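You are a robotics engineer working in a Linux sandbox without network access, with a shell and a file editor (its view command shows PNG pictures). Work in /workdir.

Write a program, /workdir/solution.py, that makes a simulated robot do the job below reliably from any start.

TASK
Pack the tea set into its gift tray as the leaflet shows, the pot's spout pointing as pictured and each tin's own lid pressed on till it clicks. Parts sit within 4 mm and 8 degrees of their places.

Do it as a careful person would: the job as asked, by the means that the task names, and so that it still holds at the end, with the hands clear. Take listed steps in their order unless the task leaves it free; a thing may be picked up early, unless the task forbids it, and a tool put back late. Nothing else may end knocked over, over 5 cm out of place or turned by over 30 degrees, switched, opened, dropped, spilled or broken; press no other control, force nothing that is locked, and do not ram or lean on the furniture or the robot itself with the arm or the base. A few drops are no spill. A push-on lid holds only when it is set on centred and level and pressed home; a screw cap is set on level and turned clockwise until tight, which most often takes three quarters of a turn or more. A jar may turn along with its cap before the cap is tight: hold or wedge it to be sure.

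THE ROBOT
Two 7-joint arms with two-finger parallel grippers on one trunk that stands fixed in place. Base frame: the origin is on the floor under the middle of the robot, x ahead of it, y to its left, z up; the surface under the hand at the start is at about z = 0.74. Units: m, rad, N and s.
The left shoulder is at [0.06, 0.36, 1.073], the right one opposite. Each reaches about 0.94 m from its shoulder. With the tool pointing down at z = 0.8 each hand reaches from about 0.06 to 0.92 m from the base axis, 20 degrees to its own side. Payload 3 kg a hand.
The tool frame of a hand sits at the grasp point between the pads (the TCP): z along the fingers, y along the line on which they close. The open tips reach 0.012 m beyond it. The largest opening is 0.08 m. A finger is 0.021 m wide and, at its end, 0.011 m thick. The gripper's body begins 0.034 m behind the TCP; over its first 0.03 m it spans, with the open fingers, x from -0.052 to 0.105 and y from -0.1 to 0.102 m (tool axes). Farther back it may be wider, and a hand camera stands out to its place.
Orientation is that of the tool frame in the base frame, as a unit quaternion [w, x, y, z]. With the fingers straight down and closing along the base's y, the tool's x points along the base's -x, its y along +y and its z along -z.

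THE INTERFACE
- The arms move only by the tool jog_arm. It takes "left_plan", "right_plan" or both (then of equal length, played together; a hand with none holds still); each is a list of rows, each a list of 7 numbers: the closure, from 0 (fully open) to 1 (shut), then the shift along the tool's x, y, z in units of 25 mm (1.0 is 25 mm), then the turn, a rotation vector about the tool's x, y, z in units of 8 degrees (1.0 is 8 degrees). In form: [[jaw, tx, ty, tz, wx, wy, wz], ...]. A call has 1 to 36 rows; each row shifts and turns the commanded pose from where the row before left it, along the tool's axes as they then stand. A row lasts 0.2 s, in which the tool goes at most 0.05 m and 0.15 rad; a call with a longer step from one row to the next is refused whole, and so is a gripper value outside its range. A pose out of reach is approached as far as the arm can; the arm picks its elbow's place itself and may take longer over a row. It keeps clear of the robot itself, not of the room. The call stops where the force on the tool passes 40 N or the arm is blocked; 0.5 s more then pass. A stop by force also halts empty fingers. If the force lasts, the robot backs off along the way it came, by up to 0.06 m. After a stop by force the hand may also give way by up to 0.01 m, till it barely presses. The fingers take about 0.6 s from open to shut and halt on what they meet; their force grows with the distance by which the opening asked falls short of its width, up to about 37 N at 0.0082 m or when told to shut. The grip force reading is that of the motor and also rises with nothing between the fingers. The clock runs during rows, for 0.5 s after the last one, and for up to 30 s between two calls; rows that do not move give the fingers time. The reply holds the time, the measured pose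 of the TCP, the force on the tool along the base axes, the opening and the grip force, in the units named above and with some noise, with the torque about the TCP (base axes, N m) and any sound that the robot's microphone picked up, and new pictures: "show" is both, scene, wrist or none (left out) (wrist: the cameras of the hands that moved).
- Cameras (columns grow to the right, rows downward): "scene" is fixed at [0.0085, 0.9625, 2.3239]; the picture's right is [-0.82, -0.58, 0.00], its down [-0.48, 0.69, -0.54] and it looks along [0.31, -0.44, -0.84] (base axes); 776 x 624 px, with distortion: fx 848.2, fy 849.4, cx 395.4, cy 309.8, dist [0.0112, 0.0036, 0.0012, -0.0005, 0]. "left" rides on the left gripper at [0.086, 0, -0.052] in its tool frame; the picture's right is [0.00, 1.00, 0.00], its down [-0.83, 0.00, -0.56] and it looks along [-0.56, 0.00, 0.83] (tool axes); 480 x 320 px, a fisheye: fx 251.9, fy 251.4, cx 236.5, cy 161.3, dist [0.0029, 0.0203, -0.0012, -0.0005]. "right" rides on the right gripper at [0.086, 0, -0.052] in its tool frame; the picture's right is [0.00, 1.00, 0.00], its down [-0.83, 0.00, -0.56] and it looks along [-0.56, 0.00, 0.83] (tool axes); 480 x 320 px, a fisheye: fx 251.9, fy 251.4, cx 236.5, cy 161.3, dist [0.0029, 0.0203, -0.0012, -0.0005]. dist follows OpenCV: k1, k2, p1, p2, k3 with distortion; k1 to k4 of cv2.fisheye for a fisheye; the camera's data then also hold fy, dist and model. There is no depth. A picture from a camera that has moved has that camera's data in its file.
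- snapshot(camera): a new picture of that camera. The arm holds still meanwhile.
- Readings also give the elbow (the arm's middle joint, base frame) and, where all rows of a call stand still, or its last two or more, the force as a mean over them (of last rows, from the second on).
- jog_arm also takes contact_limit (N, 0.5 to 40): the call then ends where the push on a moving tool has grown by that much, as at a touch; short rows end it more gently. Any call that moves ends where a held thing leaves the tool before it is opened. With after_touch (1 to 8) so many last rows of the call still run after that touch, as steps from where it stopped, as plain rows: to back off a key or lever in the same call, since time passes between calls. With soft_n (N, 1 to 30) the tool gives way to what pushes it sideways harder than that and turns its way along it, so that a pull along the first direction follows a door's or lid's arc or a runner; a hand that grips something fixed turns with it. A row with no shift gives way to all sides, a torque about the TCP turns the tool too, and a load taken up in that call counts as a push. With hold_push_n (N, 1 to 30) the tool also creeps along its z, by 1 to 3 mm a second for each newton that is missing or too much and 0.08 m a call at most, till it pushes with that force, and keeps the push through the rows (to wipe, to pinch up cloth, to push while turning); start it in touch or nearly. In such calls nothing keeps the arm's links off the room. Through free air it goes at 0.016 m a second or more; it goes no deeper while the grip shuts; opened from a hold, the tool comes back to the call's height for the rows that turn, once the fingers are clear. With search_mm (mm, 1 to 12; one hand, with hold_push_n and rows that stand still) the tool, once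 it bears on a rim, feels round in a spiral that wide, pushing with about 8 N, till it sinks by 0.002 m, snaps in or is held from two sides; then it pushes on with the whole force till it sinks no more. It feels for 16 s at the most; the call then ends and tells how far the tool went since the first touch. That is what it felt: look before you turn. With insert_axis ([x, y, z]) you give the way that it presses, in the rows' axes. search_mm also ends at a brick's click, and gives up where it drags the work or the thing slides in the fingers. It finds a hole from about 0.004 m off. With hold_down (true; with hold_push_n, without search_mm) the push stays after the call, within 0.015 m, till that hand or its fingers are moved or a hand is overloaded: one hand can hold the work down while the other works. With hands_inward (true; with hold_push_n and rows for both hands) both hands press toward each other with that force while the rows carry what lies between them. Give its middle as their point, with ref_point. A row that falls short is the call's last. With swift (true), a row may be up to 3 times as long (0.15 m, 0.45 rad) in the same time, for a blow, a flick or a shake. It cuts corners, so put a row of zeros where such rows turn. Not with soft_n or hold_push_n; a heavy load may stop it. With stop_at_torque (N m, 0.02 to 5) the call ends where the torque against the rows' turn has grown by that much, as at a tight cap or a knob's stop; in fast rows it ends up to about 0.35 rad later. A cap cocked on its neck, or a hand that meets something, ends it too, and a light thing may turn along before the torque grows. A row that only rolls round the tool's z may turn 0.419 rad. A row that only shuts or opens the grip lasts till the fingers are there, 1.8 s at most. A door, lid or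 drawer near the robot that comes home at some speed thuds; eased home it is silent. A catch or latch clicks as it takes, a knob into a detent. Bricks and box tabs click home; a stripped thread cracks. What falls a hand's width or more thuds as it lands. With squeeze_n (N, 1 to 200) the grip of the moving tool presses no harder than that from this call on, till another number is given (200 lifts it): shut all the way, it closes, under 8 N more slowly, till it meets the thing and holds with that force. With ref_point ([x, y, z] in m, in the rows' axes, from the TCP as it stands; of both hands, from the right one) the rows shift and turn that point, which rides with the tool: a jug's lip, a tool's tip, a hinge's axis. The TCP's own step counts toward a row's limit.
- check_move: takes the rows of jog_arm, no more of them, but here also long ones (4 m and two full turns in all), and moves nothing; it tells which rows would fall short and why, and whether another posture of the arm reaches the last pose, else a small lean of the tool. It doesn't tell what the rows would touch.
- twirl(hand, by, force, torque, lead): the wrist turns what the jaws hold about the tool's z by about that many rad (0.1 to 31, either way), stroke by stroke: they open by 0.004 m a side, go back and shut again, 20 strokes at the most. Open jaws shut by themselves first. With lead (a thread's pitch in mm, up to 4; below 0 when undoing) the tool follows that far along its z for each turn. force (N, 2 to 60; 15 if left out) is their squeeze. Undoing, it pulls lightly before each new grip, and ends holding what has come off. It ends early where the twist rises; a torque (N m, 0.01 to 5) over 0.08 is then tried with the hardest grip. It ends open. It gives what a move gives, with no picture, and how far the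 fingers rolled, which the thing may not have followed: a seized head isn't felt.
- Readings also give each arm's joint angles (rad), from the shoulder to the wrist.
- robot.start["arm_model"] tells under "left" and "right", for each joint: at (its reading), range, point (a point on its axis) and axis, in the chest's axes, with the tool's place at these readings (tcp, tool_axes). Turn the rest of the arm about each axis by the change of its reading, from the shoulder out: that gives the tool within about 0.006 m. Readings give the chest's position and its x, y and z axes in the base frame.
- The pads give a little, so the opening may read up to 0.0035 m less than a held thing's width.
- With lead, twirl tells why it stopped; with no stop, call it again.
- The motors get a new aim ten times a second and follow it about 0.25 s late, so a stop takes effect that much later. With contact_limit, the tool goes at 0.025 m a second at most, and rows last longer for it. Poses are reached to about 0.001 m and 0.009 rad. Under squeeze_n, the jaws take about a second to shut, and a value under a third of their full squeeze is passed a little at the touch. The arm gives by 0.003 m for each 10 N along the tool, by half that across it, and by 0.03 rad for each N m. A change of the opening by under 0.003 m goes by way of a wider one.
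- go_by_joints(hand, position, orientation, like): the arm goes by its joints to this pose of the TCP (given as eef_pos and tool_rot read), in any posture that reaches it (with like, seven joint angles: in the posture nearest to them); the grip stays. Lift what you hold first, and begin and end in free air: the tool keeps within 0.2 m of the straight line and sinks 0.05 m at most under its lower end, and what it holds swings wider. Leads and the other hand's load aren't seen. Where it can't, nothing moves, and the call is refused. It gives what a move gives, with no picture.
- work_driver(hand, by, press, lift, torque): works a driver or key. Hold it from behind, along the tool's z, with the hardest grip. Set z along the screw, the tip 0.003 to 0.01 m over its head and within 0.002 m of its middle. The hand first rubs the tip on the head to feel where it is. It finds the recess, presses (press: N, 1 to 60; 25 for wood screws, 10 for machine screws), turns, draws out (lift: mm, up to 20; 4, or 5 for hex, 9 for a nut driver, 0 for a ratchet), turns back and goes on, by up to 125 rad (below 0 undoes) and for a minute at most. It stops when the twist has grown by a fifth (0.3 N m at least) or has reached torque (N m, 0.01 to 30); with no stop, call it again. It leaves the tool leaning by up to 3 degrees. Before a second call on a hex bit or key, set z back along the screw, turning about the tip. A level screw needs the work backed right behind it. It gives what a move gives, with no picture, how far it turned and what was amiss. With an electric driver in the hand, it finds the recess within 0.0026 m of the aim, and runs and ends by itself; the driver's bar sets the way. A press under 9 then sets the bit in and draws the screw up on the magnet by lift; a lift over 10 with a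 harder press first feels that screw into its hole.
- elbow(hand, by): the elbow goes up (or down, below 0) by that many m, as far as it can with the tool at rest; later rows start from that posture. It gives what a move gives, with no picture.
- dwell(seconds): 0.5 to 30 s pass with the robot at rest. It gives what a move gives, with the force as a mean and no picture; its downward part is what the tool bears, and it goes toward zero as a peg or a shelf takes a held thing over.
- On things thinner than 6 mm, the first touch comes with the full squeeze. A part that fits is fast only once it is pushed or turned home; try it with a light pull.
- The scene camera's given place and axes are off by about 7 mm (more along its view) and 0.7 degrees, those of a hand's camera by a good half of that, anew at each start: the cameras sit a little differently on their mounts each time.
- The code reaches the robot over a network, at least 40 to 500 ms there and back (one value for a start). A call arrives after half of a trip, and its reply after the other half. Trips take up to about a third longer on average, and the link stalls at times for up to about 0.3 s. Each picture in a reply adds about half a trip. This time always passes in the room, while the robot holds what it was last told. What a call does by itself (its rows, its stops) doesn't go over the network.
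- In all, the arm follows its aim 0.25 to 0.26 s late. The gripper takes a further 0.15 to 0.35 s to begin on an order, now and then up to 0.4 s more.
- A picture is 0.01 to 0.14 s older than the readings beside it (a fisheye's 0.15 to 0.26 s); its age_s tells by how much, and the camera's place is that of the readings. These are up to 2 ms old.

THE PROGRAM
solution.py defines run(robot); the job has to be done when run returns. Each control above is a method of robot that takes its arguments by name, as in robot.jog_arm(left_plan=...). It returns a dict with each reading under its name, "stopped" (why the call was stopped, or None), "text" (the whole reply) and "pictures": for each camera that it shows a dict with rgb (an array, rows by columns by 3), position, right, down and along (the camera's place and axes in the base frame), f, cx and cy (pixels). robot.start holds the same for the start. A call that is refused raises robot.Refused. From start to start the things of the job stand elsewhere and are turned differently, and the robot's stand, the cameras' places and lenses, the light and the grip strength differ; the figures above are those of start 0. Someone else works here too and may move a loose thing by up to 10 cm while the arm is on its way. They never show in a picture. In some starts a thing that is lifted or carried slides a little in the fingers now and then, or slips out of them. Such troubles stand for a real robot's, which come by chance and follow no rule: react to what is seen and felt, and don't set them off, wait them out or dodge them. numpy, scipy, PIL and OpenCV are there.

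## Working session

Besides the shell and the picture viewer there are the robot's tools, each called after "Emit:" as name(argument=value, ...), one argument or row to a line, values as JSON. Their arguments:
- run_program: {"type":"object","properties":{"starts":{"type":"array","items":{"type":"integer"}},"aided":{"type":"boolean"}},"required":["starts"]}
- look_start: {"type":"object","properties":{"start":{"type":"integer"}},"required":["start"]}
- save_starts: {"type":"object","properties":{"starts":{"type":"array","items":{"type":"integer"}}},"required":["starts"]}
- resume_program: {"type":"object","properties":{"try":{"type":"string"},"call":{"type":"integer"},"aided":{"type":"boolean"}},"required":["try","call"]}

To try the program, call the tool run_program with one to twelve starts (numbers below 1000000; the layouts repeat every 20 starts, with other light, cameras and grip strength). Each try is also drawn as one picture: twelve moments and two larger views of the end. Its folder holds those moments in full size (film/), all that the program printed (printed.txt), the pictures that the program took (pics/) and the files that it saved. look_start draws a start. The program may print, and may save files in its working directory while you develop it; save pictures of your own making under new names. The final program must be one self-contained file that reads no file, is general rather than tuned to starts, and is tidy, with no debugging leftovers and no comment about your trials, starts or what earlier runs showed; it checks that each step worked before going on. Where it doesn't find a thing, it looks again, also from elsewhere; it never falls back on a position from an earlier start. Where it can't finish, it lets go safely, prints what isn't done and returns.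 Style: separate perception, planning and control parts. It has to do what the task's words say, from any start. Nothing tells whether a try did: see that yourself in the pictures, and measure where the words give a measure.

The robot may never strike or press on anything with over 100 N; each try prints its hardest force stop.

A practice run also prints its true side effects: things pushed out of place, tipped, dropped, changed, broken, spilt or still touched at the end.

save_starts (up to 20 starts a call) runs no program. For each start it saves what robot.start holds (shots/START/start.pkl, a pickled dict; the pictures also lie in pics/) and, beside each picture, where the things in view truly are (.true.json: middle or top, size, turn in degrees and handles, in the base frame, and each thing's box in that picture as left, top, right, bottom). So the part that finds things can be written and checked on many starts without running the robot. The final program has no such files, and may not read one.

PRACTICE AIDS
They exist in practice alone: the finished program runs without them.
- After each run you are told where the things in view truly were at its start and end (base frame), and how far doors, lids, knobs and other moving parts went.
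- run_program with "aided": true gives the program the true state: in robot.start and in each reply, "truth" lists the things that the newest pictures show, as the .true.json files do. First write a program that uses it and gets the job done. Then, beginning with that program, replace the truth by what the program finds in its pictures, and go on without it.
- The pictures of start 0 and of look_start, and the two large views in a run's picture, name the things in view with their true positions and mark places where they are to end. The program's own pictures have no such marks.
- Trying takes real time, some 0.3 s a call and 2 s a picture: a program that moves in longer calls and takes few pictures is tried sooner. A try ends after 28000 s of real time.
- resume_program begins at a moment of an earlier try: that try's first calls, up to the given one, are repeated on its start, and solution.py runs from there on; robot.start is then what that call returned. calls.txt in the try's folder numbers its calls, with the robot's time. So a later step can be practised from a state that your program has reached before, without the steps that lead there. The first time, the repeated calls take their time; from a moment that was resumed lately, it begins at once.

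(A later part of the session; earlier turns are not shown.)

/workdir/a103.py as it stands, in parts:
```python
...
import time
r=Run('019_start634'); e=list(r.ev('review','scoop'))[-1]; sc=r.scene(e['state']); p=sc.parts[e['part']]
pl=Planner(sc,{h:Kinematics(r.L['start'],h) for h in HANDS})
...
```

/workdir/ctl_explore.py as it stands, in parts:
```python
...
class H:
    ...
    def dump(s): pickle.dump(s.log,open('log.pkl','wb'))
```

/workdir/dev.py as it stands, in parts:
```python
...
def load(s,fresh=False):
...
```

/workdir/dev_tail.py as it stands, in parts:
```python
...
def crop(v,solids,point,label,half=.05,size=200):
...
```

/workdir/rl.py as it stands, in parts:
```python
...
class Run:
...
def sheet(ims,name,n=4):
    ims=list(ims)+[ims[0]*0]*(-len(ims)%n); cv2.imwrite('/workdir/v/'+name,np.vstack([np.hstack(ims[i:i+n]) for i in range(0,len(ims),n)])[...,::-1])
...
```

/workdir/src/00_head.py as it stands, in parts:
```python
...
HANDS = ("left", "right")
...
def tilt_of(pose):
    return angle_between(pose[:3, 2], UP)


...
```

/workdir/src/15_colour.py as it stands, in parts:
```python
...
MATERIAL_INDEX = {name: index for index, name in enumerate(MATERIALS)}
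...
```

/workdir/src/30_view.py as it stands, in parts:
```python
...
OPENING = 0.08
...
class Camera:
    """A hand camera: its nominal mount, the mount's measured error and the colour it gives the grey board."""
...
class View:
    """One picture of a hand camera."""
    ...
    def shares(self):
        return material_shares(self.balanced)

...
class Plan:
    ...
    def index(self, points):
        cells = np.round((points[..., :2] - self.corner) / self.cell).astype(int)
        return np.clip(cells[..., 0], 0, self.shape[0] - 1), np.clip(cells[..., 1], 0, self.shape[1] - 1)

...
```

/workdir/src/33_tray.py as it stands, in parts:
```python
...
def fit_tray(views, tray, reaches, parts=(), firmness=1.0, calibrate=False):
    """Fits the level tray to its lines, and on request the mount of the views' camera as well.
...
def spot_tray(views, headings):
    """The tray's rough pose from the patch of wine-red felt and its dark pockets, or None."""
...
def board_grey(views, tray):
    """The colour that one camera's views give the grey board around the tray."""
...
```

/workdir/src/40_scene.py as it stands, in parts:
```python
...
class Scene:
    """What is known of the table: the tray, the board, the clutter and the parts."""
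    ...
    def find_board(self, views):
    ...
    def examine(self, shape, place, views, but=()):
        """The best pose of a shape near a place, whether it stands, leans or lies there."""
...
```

View /workdir/runs/022_start700/film.png

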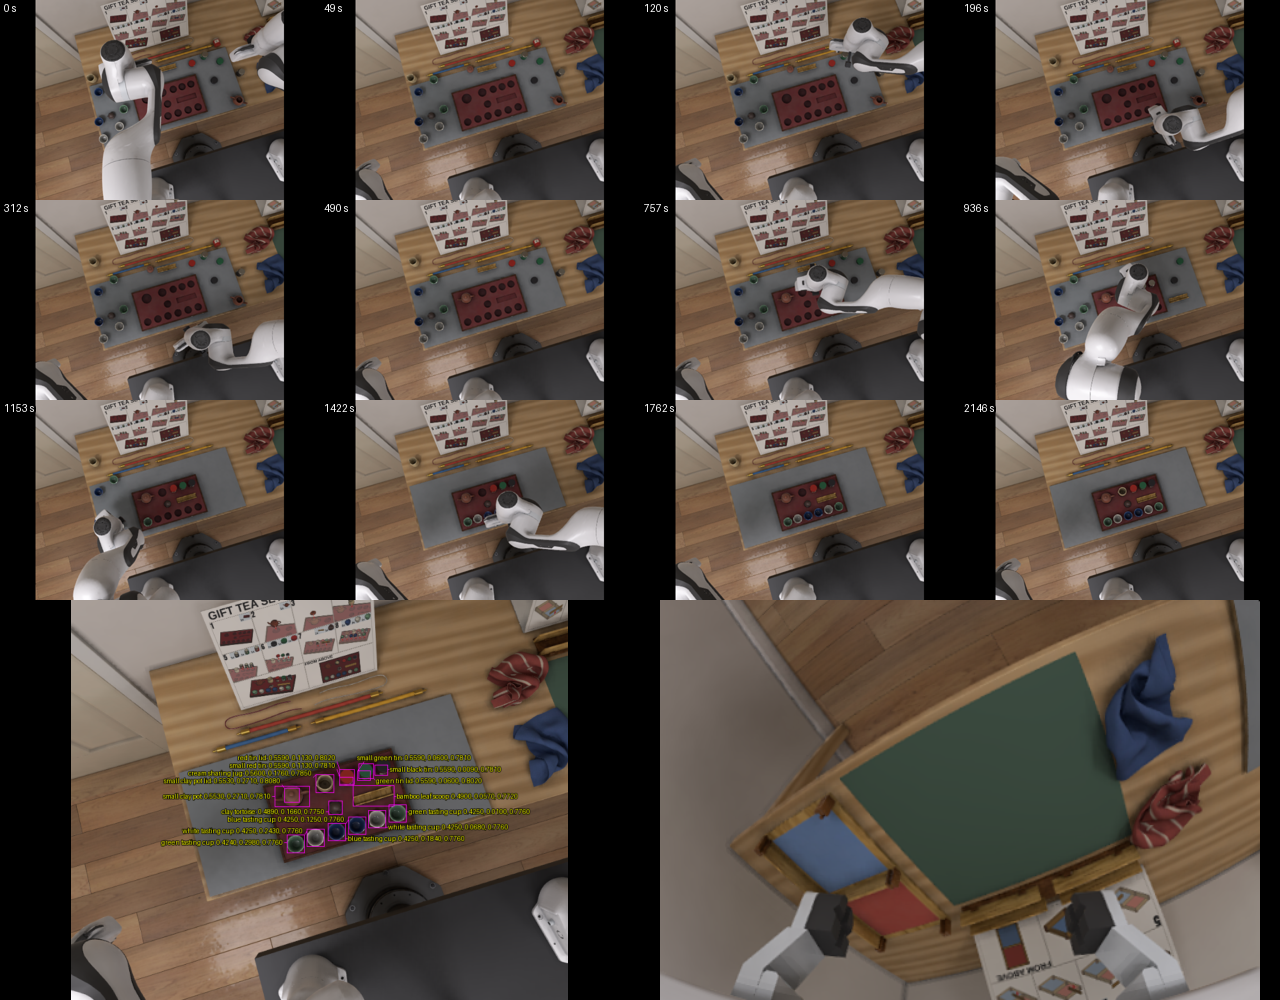

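```bash
cd /workdir; ls runs/022_start700/pics | wc -l; ls runs/022_start700/pics | head -8; ls runs/022_start700/film; head -c 1500 runs/022_start700/calls.txt
```

```text
828
000_left.json
000_left.png
000_right.json
000_right.png
000_scene.json
000_scene.png
005_left.json
005_left.png
00_0s.png
01_49s.png
02_120s.png
03_196s.png
04_312s.png
05_490s.png
06_757s.png
07_936s.png
08_1153s.png
09_1422s.png
10_1762s.png
11_2146s.png
1 3.8 s jog_arm
2 3.9 s check_move
3 6.2 s jog_arm
4 6.2 s snapshot
5 6.4 s check_move
6 8.7 s jog_arm
7 8.8 s snapshot
8 11.4 s check_move
9 14.1 s jog_arm
10 14.2 s snapshot
11 14.3 s check_move
12 17.3 s jog_arm
13 17.4 s snapshot
14 17.6 s check_move
15 22.6 s jog_arm
16 22.7 s snapshot
17 22.9 s check_move
18 25.9 s jog_arm
19 26.0 s snapshot
20 26.6 s check_move
21 31.6 s jog_arm
22 31.7 s snapshot
23 32.0 s check_move
24 34.2 s jog_arm
25 34.3 s snapshot
26 34.6 s check_move
27 36.8 s jog_arm
28 36.9 s snapshot
29 37.1 s check_move
30 39.4 s jog_arm
31 39.5 s snapshot
32 39.7 s check_move
33 42.0 s jog_arm
34 42.0 s snapshot
35 42.3 s check_move
36 44.5 s jog_arm
37 44.6 s snapshot
38 49.1 s jog_arm
39 49.3 s check_move
40 54.3 s jog_arm
41 54.4 s snapshot
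42 54.7 s check_move
43 57.7 s jog_arm
44 57.8 s snapshot
45 58.0 s check_move
46 63.1 s jog_arm
47 63.2 s snapshot
48 63.5 s check_move
49 66.5 s jog_arm
50 66.6 s snapshot
51 67.0 s check_move
52 72.0 s jog_arm
53 72.1 s snapshot
54 72.3 s check_move
55 74.5 s jog_arm
56 74.7 s snapshot
57 74.9 s check_move
58 77.1 s jog_arm
59 77.2 s snapshot
60 77.5 s check_move
61 79.8 s jog_arm
62 79.9 s snapshot
63 80.1 s check_move
64 82.3 s jog_arm
65 82.4 s snapshot
66 82.7 s check_move
67 84.9 s jog_arm
68 85.0 s snapshot
69 101.7 s jog_arm
70 101.8 s check_move
71 105.1 s jog_arm
72 105.2 s snapshot
73 105.4 s check_move
74 109.8 s jog_arm
75 109.9 s snapshot
76 114.7 s jog_arm
77 114.9 s check_move
78 120.3 s jog_arm
79 # NOTES (dev only)
```

```bash
cd /workdir && cat src/15_colour.py; sed -n 30,180p src/30_view.py; sed -n 150,290p src/35_fit.py; cat runs/022_start700/pics/005_left.json
```

```text
# ======================================================================================
# Perception: colours
# ======================================================================================

# Colours are judged against the grey board, on logarithmic scales. A material has a few typical looks: hue (degrees),
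# saturation, its spread along and across that hue, brightness, its spread, and how common the look is.
MATERIALS = {
    "board": [(147, 0.01, 0.018, 0.014, 0.10, 0.20, 0.94),
              (-56, 0.03, 0.026, 0.022, -0.37, 0.22, 0.03)],
    "wood": [(-57, 0.39, 0.035, 0.018, 0.23, 0.19, 0.59),
             (-57, 0.42, 0.029, 0.016, 0.13, 0.20, 0.38)],
    "felt": [(1, 0.63, 0.045, 0.021, -0.36, 0.20, 0.80),
             (4, 0.48, 0.054, 0.022, -0.95, 0.26, 0.15)],
    "celadon": [(-142, 0.35, 0.052, 0.022, -0.35, 0.29, 0.60),
                (-135, 0.24, 0.042, 0.043, 0.00, 0.26, 0.35)],
    "white": [(-60, 0.06, 0.024, 0.014, 0.33, 0.26, 0.59),
              (-61, 0.09, 0.024, 0.015, -0.14, 0.27, 0.39),
              (-56, 0.18, 0.046, 0.018, 0.16, 0.26, 0.02)],
    "blue": [(113, 0.32, 0.121, 0.048, -0.37, 0.32, 0.53),
             (128, 0.69, 0.079, 0.041, -0.88, 0.30, 0.40)],
    "clay": [(-25, 0.53, 0.038, 0.026, -0.34, 0.21, 0.50),
             (-23, 0.47, 0.045, 0.019, -0.21, 0.22, 0.38),
             (-19, 0.36, 0.064, 0.019, -0.13, 0.28, 0.10)],
    "hollow": [(-18, 0.81, 0.180, 0.067, -1.65, 0.38, 0.90)],
    "cream": [(-66, 0.24, 0.038, 0.017, 0.18, 0.24, 0.61),
              (-65, 0.33, 0.035, 0.019, -0.18, 0.23, 0.26),
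              (-67, 0.42, 0.050, 0.018, -0.59, 0.22, 0.13),
              (-53, 0.29, 0.040, 0.020, 0.00, 0.20, 0.25),
              (-52, 0.37, 0.035, 0.030, -0.55, 0.22, 0.14)],
    "steel": [(-57, 0.18, 0.044, 0.018, 0.00, 0.22, 0.73),
              (-73, 0.12, 0.027, 0.051, 0.17, 0.32, 0.17),
              (-32, 0.26, 0.059, 0.057, -0.08, 0.23, 0.07)],
    "red": [(-7, 1.11, 0.075, 0.031, -0.36, 0.22, 0.51),
            (-5, 0.89, 0.115, 0.029, -0.37, 0.32, 0.23),
            (-13, 0.80, 0.224, 0.061, -0.46, 0.24, 0.20),
            (-7, 1.43, 0.080, 0.050, -1.25, 0.25, 0.20)],
    "green": [(-150, 0.69, 0.061, 0.026, -0.49, 0.24, 0.53),
              (-143, 0.53, 0.078, 0.060, -0.60, 0.27, 0.28),
              (-129, 0.31, 0.090, 0.083, -0.45, 0.29, 0.14)],
    "black": [(18, 0.04, 0.029, 0.028, -0.84, 0.29, 0.59),
              (-30, 0.09, 0.050, 0.028, -0.91, 0.23, 0.24),
              (-50, 0.21, 0.088, 0.025, -0.76, 0.31, 0.16),
              (2, 0.26, 0.050, 0.045, -1.35, 0.27, 0.15)],
    "bamboo": [(-65, 0.65, 0.056, 0.018, -0.12, 0.18, 0.64),
               (-63, 0.54, 0.054, 0.018, 0.02, 0.18, 0.35)],
    "brown": [(-17, 0.16, 0.036, 0.020, -0.46, 0.30, 0.56),
              (-24, 0.21, 0.033, 0.026, -0.57, 0.26, 0.43),
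              (-15, 0.35, 0.040, 0.022, -0.87, 0.19, 0.15),
              (-12, 0.51, 0.055, 0.022, -1.24, 0.14, 0.06)]}
MATERIAL_INDEX = {name: index for index, name in enumerate(MATERIALS)}
LOOK_ALIKES = [  # in glare or shade, the first may pass for the second; how much that counts
    ("steel", "white", 0.7), ("white", "steel", 0.5), ("cream", "steel", 0.3), ("green", "celadon", 0.3),
    ("red", "felt", 0.25), ("red", "hollow", 0.7), ("hollow", "clay", 0.6), ("hollow", "red", 0.6),
    ("clay", "hollow", 0.7), ("black", "brown", 0.3)]


def material_shares(balanced):
    """For each material an image of how likely (0 to 255) each pixel shows it; 'balanced' is 1 on the board."""
    red, green, blue = np.moveaxis(np.log(balanced + 0.06), -1, 0)
    a, b, brightness = red - green, blue - green, np.log(balanced.mean(-1) + 0.06)
    odds = np.zeros((len(MATERIALS), *a.shape), np.float32)
    for layer, looks in zip(odds, MATERIALS.values()):
        for hue, saturation, along, across, bright, spread, weight in looks:
            cos, sin = np.cos(np.radians(hue), dtype=np.float32), np.sin(np.radians(hue), dtype=np.float32)
            distance = (((a * cos + b * sin - saturation) / along) ** 2 + ((b * cos - a * sin) / across) ** 2
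                        + ((brightness - bright) / spread) ** 2)
            layer += np.square(np.square(1 / (1 + distance / 5))) * (weight / (along * across * spread))
    odds[:3] *= 2.5  # the ground fills most of a picture
    shares, total = odds.copy(), odds.sum(0) + 2
    for material, alike, weight in LOOK_ALIKES:
        shares[MATERIAL_INDEX[material]] += weight * odds[MATERIAL_INDEX[alike]]
    return (shares * (255 / total)).astype(np.uint8)
    axes = np.array([picture["right"], picture["down"], picture["along"]], float).T
    return pose_of(Rotation.from_matrix(axes).as_matrix(), picture["position"])


def sample(image, pixels):
    """Bilinear samples of an image at an array of (column, row) places."""
    pixels = np.asarray(pixels, np.float32)
    flat = pixels.reshape(-1, 2)
    rows = np.resize(flat, (len(flat) // 1000 + 1, 1000, 2) if len(flat) > 1000 else (1, max(len(flat), 1), 2))
    values = cv2.remap(image, rows, None, cv2.INTER_LINEAR, borderMode=cv2.BORDER_REPLICATE)
    return values.reshape(-1, *image.shape[2:])[:len(flat)].reshape(*pixels.shape[:-1], *image.shape[2:])


@dataclass
class Camera:
    """A hand camera: its nominal mount, the mount's measured error and the colour it gives the grey board."""
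    mount: np.ndarray
    error: np.ndarray = field(default_factory=lambda: np.eye(4))
    grey: np.ndarray = field(default_factory=lambda: np.full(3, 115.0))


class View:
    """One picture of a hand camera."""

    def __init__(self, picture, camera, width):
        self.camera = camera
        self.rgb = np.asarray(picture["rgb"])[..., :3]
        self.given = given_pose(picture)
        self.tool = self.given @ inverse(camera.mount)
        self.focal = np.array([picture["f"], picture["fy"]], float)
        self.middle = np.array([picture["cx"], picture["cy"]], float)
        self.distortion = np.r_[np.asarray(picture["dist"], float)[3::-1], 1]
        self.smooth = cv2.GaussianBlur(self.rgb.astype(np.float32), (0, 0), 0.7)
        self.width = width
        self.update_mask()

    @property
    def pose(self):
        return self.given @ self.camera.error

    @property
    def eye(self):
        return self.pose[:3, 3]

    @cached_property
    def balanced(self):
        return self.smooth / self.camera.grey.astype(np.float32)

    @cached_property
    def wine(self):
        """How wine-red each pixel is, in light or in shade."""
        return np.log(self.smooth + 5) @ np.float32([1, -2, 1])

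    @cached_property
    def shares(self):
        return material_shares(self.balanced)

    def share(self, materials, pixels):
        """How likely (0 to 1) the pixels in each row show that row's material."""
        result = np.zeros(pixels.shape[:-1], np.float32)
        for material in np.unique(materials):
            result[materials == material] = sample(self.shares[material], pixels[materials == material]) / 255
        return result

    def project(self, points):
        local = apply(inverse(self.pose), points)
        radius = np.hypot(local[..., 0], local[..., 1]) + 1e-12
        angle = np.arctan2(radius, local[..., 2])
        scale = angle * np.polyval(self.distortion, angle ** 2) / radius
        return local[..., :2] * scale[..., None] * self.focal + self.middle

    def update_mask(self):
        """Marks the pixels that the robot's own hand leaves clear."""
        clear = np.zeros(self.rgb.shape[:2], np.uint8)
        clear[2:-2, 2:-2] = 1
        margin = np.array([[-1.5, -0.5, -1.5], [1.5, 0.5, 1.5]]) * MM
        for corners in corners_of(finger_boxes(self.width) + margin):
            hull = cv2.convexHull(self.project(apply(self.tool, corners)).astype(np.int32))
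            cv2.fillConvexPoly(clear, hull, 0)
        brim = self.project(apply(self.tool, np.linspace([0.02, -0.11, -0.031], [0.02, 0.11, -0.031], 30)))
        below = [[brim[-1, 0], 2 * clear.shape[0]], [brim[0, 0], 2 * clear.shape[0]]]
        cv2.fillPoly(clear, [np.r_[brim, below].astype(np.int32)], 0)
        self.clear = clear

    def sees(self, pixels):
        return sample(self.clear, pixels) > 0

    def across(self, points, directions):
        """The points' pixels, the image directions of their 3D directions, and pixels per metre along those."""
        pixels = self.project(points)
        step = self.project(points + directions * MM) - pixels
        return pixels, unit(step), np.linalg.norm(step, axis=1) / MM


class Plan:
    """A level grid of square cells, onto which pictures are laid as if seen from straight above."""

    def __init__(self, centre, half_size, cell):
        self.cell = cell
        self.corner = np.asarray(centre[:2]) - half_size
        xs, ys = (self.corner[i] + np.arange(0, 2 * half_size[i], cell) for i in (0, 1))
        self.xy = np.stack(np.meshgrid(xs, ys, indexing="ij"), -1)
        self.shape = self.xy.shape[:2]

    def index(self, points):
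        cells = np.round((points[..., :2] - self.corner) / self.cell).astype(int)
        return np.clip(cells[..., 0], 0, self.shape[0] - 1), np.clip(cells[..., 1], 0, self.shape[1] - 1)

    def lay(self, view, height):
        """Each cell's pixel in the view, and a weight that favours steep, close and unhidden sight."""
        points = np.dstack([self.xy, np.full(self.shape, height)]).astype(np.float32)
        pixels = view.project(points).astype(np.float32)
        steepness = (view.eye[2] - height) ** 2 / ((view.eye - points) ** 2).sum(-1)
        return pixels, (cv2.remap(view.clear, pixels, None, cv2.INTER_NEAREST) * steepness ** 2).astype(np.float32)

    def mosaic(self, views, images, height):
        """The weighted mean of one image per view, and the summed weight."""
        total, weights = 0, 0
        for view, image in zip(views, images):
            pixels, weight = self.lay(view, height)
            total = total + sample(image, pixels).reshape(*self.shape, -1) * weight[..., None]
            weights = weights + weight
        return total / (weights[..., None] + 1e-6), weights


def edge_offsets(strength, steps, spread):
    """For each row of edge strengths along a search line: the best edge's place, and its strength."""
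    best = (strength * np.exp(-0.5 * (steps / spread) ** 2)).argmax(1)
    peak = strength[np.arange(len(best)), best]
    weight = np.clip(strength - 0.7 * peak[:, None], 0, None) * (abs(steps - steps[best, None]) < 1.4)
    return (weight @ steps) / (weight.sum(1) + 1e-9), peak


def profiles(image, pixels, normals, reach):
    """The change of an image over 2 px, every half pixel along each normal, and the places of those."""
    steps = np.arange(-np.ceil(reach) - 1, np.ceil(reach) + 1.1, 0.5)
    values = sample(image, pixels[:, None] + steps[:, None] * normals[:, None])
    return values[:, 4:] - values[:, :-4], steps[2:-2]


def robust_step(jacobian, offsets, weights, scale, stiffness, pull=0.0):
    """Weighted least squares that discounts outliers, with a prior given by its stiffness matrix and its pull."""
    step = np.zeros(jacobian.shape[1])
    for _ in range(5):
        weight = weights / (1 + ((offsets - jacobian @ step) / scale) ** 2)
        normal = jacobian.T @ (jacobian * weight[:, None]) + stiffness
        step = np.linalg.solve(normal, jacobian.T @ (weight * offsets) + pull)
    return step

    filling = np.exp(votes @ np.log((np.bincount(materials, shares) + 0.5) / (counts + 1)) / max(votes.sum(), 1))
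    return edges / max(weight, 0.4) * np.sqrt(filling * (1 - spill / weight))


def slide(shape, pose, views):
    """Slides a pose over the ground to where the shape's colours fill it best; also returns how well they do."""
    steps = np.linspace(-0.55, 0.55, 11) * shape.reach
    shifts = np.stack(np.meshgrid(steps, steps, 0), -1).reshape(-1, 3)
    total, weight = 0, 0.3
    for view in views:
        face, materials = shape.face(apply(inverse(pose), view.eye), 120)
        middle = apply(pose, shape.centre)
        moves = view.project(middle + shifts) - view.project(middle)
        for sign, (points, materials) in ((1, (apply(pose, face), materials)), (-0.8, fringe(shape, pose, view))):
            pixels = view.project(points)[:, None] + moves
            rarity = np.maximum(np.bincount(materials)[materials], 4) ** -0.5
            seen = view.sees(pixels) * rarity[:, None] / (rarity.sum() + 1e-9)
            total = total + sign * (view.share(materials, pixels) * seen).sum(0)
            weight = weight + 0.5 * seen.sum(0)
    merit = total / weight
    return shifted(pose, shifts[merit.argmax()]), merit.max()


def spun(pose, degrees):
    return pose @ pose_of(turn("z", degrees))


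def flipped(shape, pose):
    return placed(shape, pose[:3, :3] @ turn("x", 180), apply(pose, shape.centre))


def right_way_up(lid, views):
    """A tin lid's pose, turned over if it has the shut side where the views show the dark hollow, or the reverse."""
    shape, votes = lid.shape, round(lid.pose[2, 2]) / 2
    for view in views:
        eye = apply(inverse(lid.pose), view.eye) - shape.centre
        face, arc = shape.height * UP * (eye[2] > 0), MM * radial(heading_of(eye) + np.arange(-50, 51, 10))
        spots = np.array([face - 14 * arc, face + 13 * arc, shape.centre + TIN_RADIUS * arc])
        pixels = view.project(apply(lid.pose, spots))
        if abs(unit(eye)[2]) > 0.55 and view.sees(pixels).all():
            far, near, wall = np.median(np.log(sample(view.balanced, pixels).mean(-1) + 0.05), axis=1)
            votes += np.sign(eye[2]) * (-1 if min(wall - far, abs(near - far)) > 0.15 else 1)
    return flipped(shape, lid.pose) if votes < 0 else lid.pose


def label_spin(pose, views, others):
    """By how many degrees a tin's pale labels are turned from where the pose has them, and how clearly they show."""
    ring = radial(np.arange(360))
    points = apply(pose, MM * (TIN_RADIUS * ring + np.arange(17, 29, 2)[:, None, None] * UP))
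    rising, filling = np.zeros(360), np.zeros(360)
    for view in views:
        pixels = view.project(points)
        facing = (unit(view.eye - points) @ pose[:3, :3] * ring).sum(-1)
        seen = view.sees(pixels) & ~hidden(points.reshape(-1, 3), view.eye, others).reshape(facing.shape)
        weight = ndimage.minimum_filter1d(np.interp(facing, (0.15, 0.45), (0, 1)) * seen, 10, mode="wrap")
        pale = ndimage.uniform_filter1d(sample(view.balanced, pixels).min(-1), 8, mode="wrap")
        palest = ndimage.maximum_filter1d(pale, 32, mode="wrap") + 0.1
        rising += (weight * (np.roll(pale, -4, 1) - np.roll(pale, 4, 1)) / palest).mean(0)
        filling += (weight * (pale - np.average(pale, weights=weight + 1e-9)) / palest).mean(0)
    rising, filling = (values[:180] + values[180:] for values in (rising, filling))
    edges = np.roll(rising, LABEL_SPAN - 90) - np.roll(rising, -LABEL_SPAN - 90)
    best = np.argmax(edges + np.roll(ndimage.uniform_filter1d(filling, 2 * LABEL_SPAN, mode="wrap"), 90))
    return wrapped(best, 180), max(edges[best], 0)


def with_labels(shape, pose, views, others):
    """The pose of a tin drawn towards the spin that its labels show; any other shape's pose as it is."""
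    degrees, clarity = label_spin(pose, views, others) if shape.is_tin else (0, 0)
    return spun(pose, degrees * np.interp(clarity, (0.1, 0.5), (0, 1)) * np.interp(abs(degrees), (4, 8), (0.6, 1)))


def with_features(shape, pose, views, others, trust=6):
    """The pose turned about its own axis to where the views show the labels, or the spout, the lip or the head.

    A turn's merit is by how many the contour's points on an edge outnumber the rest; 'trust' favours the given spin.
    """
    if not shape.shows_spin or shape.long:
        return with_labels(shape, pose, views, others)
    angles = np.arange(-180, 180, 5)
    merits = trust * np.exp(-0.5 * (angles / 12) ** 2)
    for (i, angle), view in itertools.product(enumerate(angles), views):
        merits[i] += (2 * Contour(shape, spun(pose, angle), view, 1.6 * MM, others, most=9999).matches() - 1).sum()
    aside = wrapped(angles - angles[merits.argmax()])
    weights = np.exp((merits - merits.max()) / 5) * (abs(aside) < 12)
    return spun(pose, angles[merits.argmax()] + np.average(aside, weights=weights))


def attitudes(shape, stance):
    """Rotations from which to start fitting a part that is 'upright', 'leaning' or 'lying'."""
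    if shape.long:
        rolls = {"upright": (0,), "leaning": (-25, 25), "lying": (-65, 65, 180)}[stance]
        return [turn("z", heading) @ turn("x", roll) for heading in range(0, 180, 15) for roll in rolls]
    rings = {"upright": [(0, 1)], "leaning": [(10, 3), (28, 6)], "lying": [(55, 10), (90, 12), (125, 8), (180, 1)]}
    return [turn(radial(np.array(360 * i / count)), tilt) for tilt, count in rings[stance] for i in range(count)]


def resolve(shape, place, views, floor, stance, others, footing):
    """The best pose of a part that rests near a place in that stance, as a Solid with its score."""
    def fitted(pose, reaches, prior):
        pose = fit_shape(shape, pose, views, reaches, prior, others)
        credit = footing(apply(pose, shape.cloud)) * np.interp(tilt_of(pose), (140, 170), (1, 0.75))
        return Solid(shape, pose, credit * agreement(shape, pose, views, others))

    shifts, tilt = (30, 30, 4), 0.1 if stance == "upright" else 30
    trials = []
    for rotation in attitudes(shape, stance):
        middle = np.r_[place[:2], floor - ((shape.cloud - shape.centre) @ rotation[2]).min()]
        trials.append(slide(shape, placed(shape, rotation, middle), views[:3]))
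    trials.sort(key=lambda trial: -trial[1])
    starts = [pose for pose, merit in trials[:1 if stance == "upright" else 9] if merit > 0.12]
    fits = [fitted(pose, (6, 4, 3, 2), spread(shifts, (tilt, tilt, 60))) for pose in starts]
    poses = [with_features(shape, fit.pose, views, others, trust=0)
             for fit in sorted(fits, key=lambda fit: -fit.score)[:2] if fit.score > 0.15]
    fits = [fitted(pose, (3, 2, 2, 1.5, 1.5), leeway(shape, pose, shifts, tilt)) for pose in poses]
    return best_of([Solid(shape), *fits])


def colour_map(plan, views, height, names=MATERIALS, masks=None):
    """For each cell of a plan, how likely it holds each of the named materials, and how well it was seen."""
    total, weights = np.zeros((len(names), *plan.shape), np.float32), np.zeros(plan.shape, np.float32)
    for i, view in enumerate(views):
        pixels, weight = plan.lay(view, height)
        if masks:
            weight *= cv2.remap(masks[i], pixels, None, cv2.INTER_NEAREST)
        weights += weight
        for layer, name in zip(total, names):
            layer += cv2.remap(view.shares[MATERIAL_INDEX[name]], pixels, None, cv2.INTER_LINEAR) * weight
    return total / (255 * weights + 5), weights


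def likely_places(shape, plan, colours, count):
    """The places at which a shape's colours gather into a spot of about its size, the likeliest first."""
    own = np.unique(shape.materials)
    layer = np.minimum(colours[own].sum(0), 1)
    near, wide = (cv2.GaussianBlur(layer, (0, 0), sigma / plan.cell)
                  for sigma in shape.reach * np.array([0.35, 0.85]))
    merit = near - wide
    for material in own:
        merit = merit * np.clip(0.2 + cv2.GaussianBlur(colours[material], (0, 0), 0.012 / plan.cell) * 8, 0, 1)
    peaks = (merit == ndimage.maximum_filter(merit, int(0.035 / plan.cell))) & (merit > 0.04)
    return plan.xy[peaks][np.argsort(-merit[peaks])[:count]]
{"position": [0.366, 0.2493, 1.159], "right": [-0.0008, 1.0, -0.0], "down": [0.9458, 0.0008, 0.3247], "along": [0.3247, 0.0003, -0.9458], "f": 251.9, "cx": 236.5, "cy": 161.3, "fy": 251.4, "dist": [0.0029, 0.0203, -0.0012, -0.0005], "model": "fisheye", "age_s": 0.251}
```

```bash
cd /workdir && cat > ul.py <<'E'
"""loader for runs of the plain program (pictures only)"""
from rl import *
import json
class URun:
    def __init__(s,name):
        s.name=name; s.files=[f for f in sorted(glob.glob(f'/workdir/runs/{name}/pics/*.json'),key=lambda f:int(os.path.basename(f).split('_')[0])) if 'true' not in f and int(os.path.basename(f).split('_')[0])>0]
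        s.hands=[f.split('_')[-1][:-5] for f in s.files]; s.calls=[int(os.path.basename(f).split('_')[0]) for f in s.files]
        ref=Run('019_start634'); s.start=ref.L['start']; s.cams={h:Camera(ref.cams[h].mount) for h in HANDS}; s._v={}
        f=f'/workdir/cache/u_{name}.pkl'
        if not os.path.exists(f):
            nl=s.hands.index('right'); out={}
            V=[s.view(i) for i in range(2)]; tray=spot_tray(V,range(0,360,3)); tray,_=fit_tray(V,tray,(10,6,4,3))
            for h,a in (('left',2),('right',nl)):
                V=[s.view(i) for i in range(a,a+4)]; tray,share=fit_tray(V,tray,(14,10,7,5,3,2,2,1.5),calibrate=True); s.cams[h].grey=board_grey(V,tray)
                fit_tray([s.view(i) for i in range(a,a+10) if s.hands[i]==h],tray,(5,3,2,2,1.5),calibrate=True); out[h]=s.cams[h].error,s.cams[h].grey
            pickle.dump((out,tray),open(f,'wb')); s._v={}
        out,s.tray=pickle.load(open(f,'rb'))
        for h in HANDS: s.cams[h].error,s.cams[h].grey=out[h]
    def view(s,i,width=OPENING):
        if i not in s._v:
            if len(s._v)>40: s._v.clear()
            pic=json.load(open(s.files[i])); pic['rgb']=cv2.imread(s.files[i][:-4]+'png')[...,::-1]; v=View(pic,s.cams[s.hands[i]],width); v.id=i; v.hand=s.hands[i]; s._v[i]=v
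        return s._v[i]
    def aim(s,i,z=.76):
        p=json.load(open(s.files[i])); a,o=np.array(p['along']),np.array(p['position']); t=(z-o[2])/a[2]; return (o+t*a)[:2],t
E
cat > a104.py <<'E'
from ul import *
r=URun('022_start700'); print(len(r.files),r.tray[:3,3],{h:c.grey for h,c in r.cams.items()})
J=np.array([.749,.534,.766])
near=[i for i in range(len(r.files)) if np.linalg.norm(r.aim(i)[0]-J[:2])<.13]
print([(i,r.calls[i],r.hands[i][0],r.aim(i)[0].round(2).tolist(),round(r.aim(i)[1],2)) for i in near])
E
python a104.py
```

```text
411 [0.5  0.16 0.77] {'left': array([112.31, 112.09, 113.32], dtype=float32), 'right': array([90.25, 91.63, 94.3 ], dtype=float32)}
[(9, 37, 'l', [0.69, 0.57], np.float64(0.28)), (28, 112, 'l', [0.75, 0.53], np.float64(0.15)), (29, 116, 'l', [0.75, 0.54], np.float64(0.16)), (63, 233, 'l', [0.77, 0.55], np.float64(0.21)), (65, 240, 'l', [0.83, 0.5], np.float64(0.16)), (66, 243, 'l', [0.83, 0.49], np.float64(0.15)), (93, 352, 'l', [0.77, 0.55], np.float64(0.22)), (110, 407, 'l', [0.83, 0.49], np.float64(0.15)), (111, 410, 'l', [0.84, 0.5], np.float64(0.16)), (128, 469, 'l', [0.77, 0.55], np.float64(0.21)), (145, 525, 'l', [0.84, 0.49], np.float64(0.15)), (146, 528, 'l', [0.84, 0.5], np.float64(0.16)), (211, 850, 'l', [0.67, 0.51], np.float64(0.17)), (212, 853, 'l', [0.66, 0.52], np.float64(0.17)), (213, 857, 'l', [0.65, 0.53], np.float64(0.13)), (226, 922, 'l', [0.71, 0.41], np.float64(0.17)), (227, 925, 'l', [0.71, 0.42], np.float64(0.17)), (228, 929, 'l', [0.71, 0.43], np.float64(0.12)), (247, 997, 'l', [0.77, 0.55], np.float64(0.22)), (264, 1052, 'l', [0.84, 0.49], np.float64(0.16)), (265, 1055, 'l', [0.83, 0.5], np.float64(0.15)), (282, 1111, 'l', [0.77, 0.55], np.float64(0.21)), (299, 1165, 'l', [0.84, 0.5], np.float64(0.15)), (300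, 1168, 'l', [0.84, 0.5], np.float64(0.16)), (323, 1248, 'l', [0.77, 0.55], np.float64(0.21)), (340, 1303, 'l', [0.84, 0.5], np.float64(0.16)), (341, 1306, 'l', [0.84, 0.5], np.float64(0.16)), (373, 1408, 'l', [0.77, 0.55], np.float64(0.22)), (375, 1414, 'l', [0.83, 0.5], np.float64(0.15)), (376, 1417, 'l', [0.84, 0.5], np.float64(0.16)), (383, 1440, 'l', [0.84, 0.5], np.float64(0.17)), (384, 1443, 'l', [0.84, 0.5], np.float64(0.17)), (385, 1448, 'l', [0.84, 0.51], np.float64(0.13)), (386, 1459, 'l', [0.83, 0.43], np.float64(0.22)), (387, 1462, 'l', [0.83, 0.55], np.float64(0.22)), (388, 1465, 'l', [0.8, 0.46], np.float64(0.16)), (389, 1468, 'l', [0.8, 0.46], np.float64(0.16)), (396, 1493, 'l', [0.8, 0.46], np.float64(0.16)), (397, 1496, 'l', [0.8, 0.46], np.float64(0.17)), (398, 1501, 'l', [0.81, 0.5], np.float64(0.15))]
```

```bash
cd /workdir && cat > a105.py <<'E'
from ul import *
r=URun('022_start700'); jug=next(p for p in PARTS if p.name=='jug'); sc=Scene(r.tray); sc.find_board([r.view(i) for i in range(20)])
ims=[]
for ids,pl in (((28,29),(.749,.534)),((65,66),(.835,.497)),((110,111),(.835,.497)),((375,376),(.835,.497)),((383,384),(.835,.497))):
    V=[r.view(i) for i in ids]; pl=np.array(pl); f=sc.examine(jug.shape,pl,V); print(ids,f.score,None if f.pose is None else (mm(f.middle),tilt_of(f.pose)))
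    for v in V: ims.append(crop(v,[f],np.r_[pl,.766],'%d %.2f'%(v.id,f.score),half=.06,size=320))
    if ids[0] in(28,65):
        for v in V:
            import copy; w=copy.copy(v); w.rgb=np.dstack([v.shares[MATERIAL_INDEX[m]] for m in('cream','wood','steel')])*v.camera.grey/130
            ims.append(crop(w,[],np.r_[pl,.766],'cream/wood/steel',half=.06,size=320))
sheet(ims,'a.png',4)
E
python a105.py
```

```text
(28, 29) 0.0 None
(65, 66) 0.4048294730364156 ('(837.0,498.6,767.7)', np.float64(0.03120194648534055))
(110, 111) 0.3896968816109645 ('(837.2,498.8,767.5)', np.float64(0.042001367595835865))
(375, 376) 0.4130171083082518 ('(837.0,498.8,767.8)', np.float64(0.04470301210273845))
(383, 384) 0.41614106154713965 ('(837.1,498.9,767.7)', np.float64(0.028080830233792466))
```

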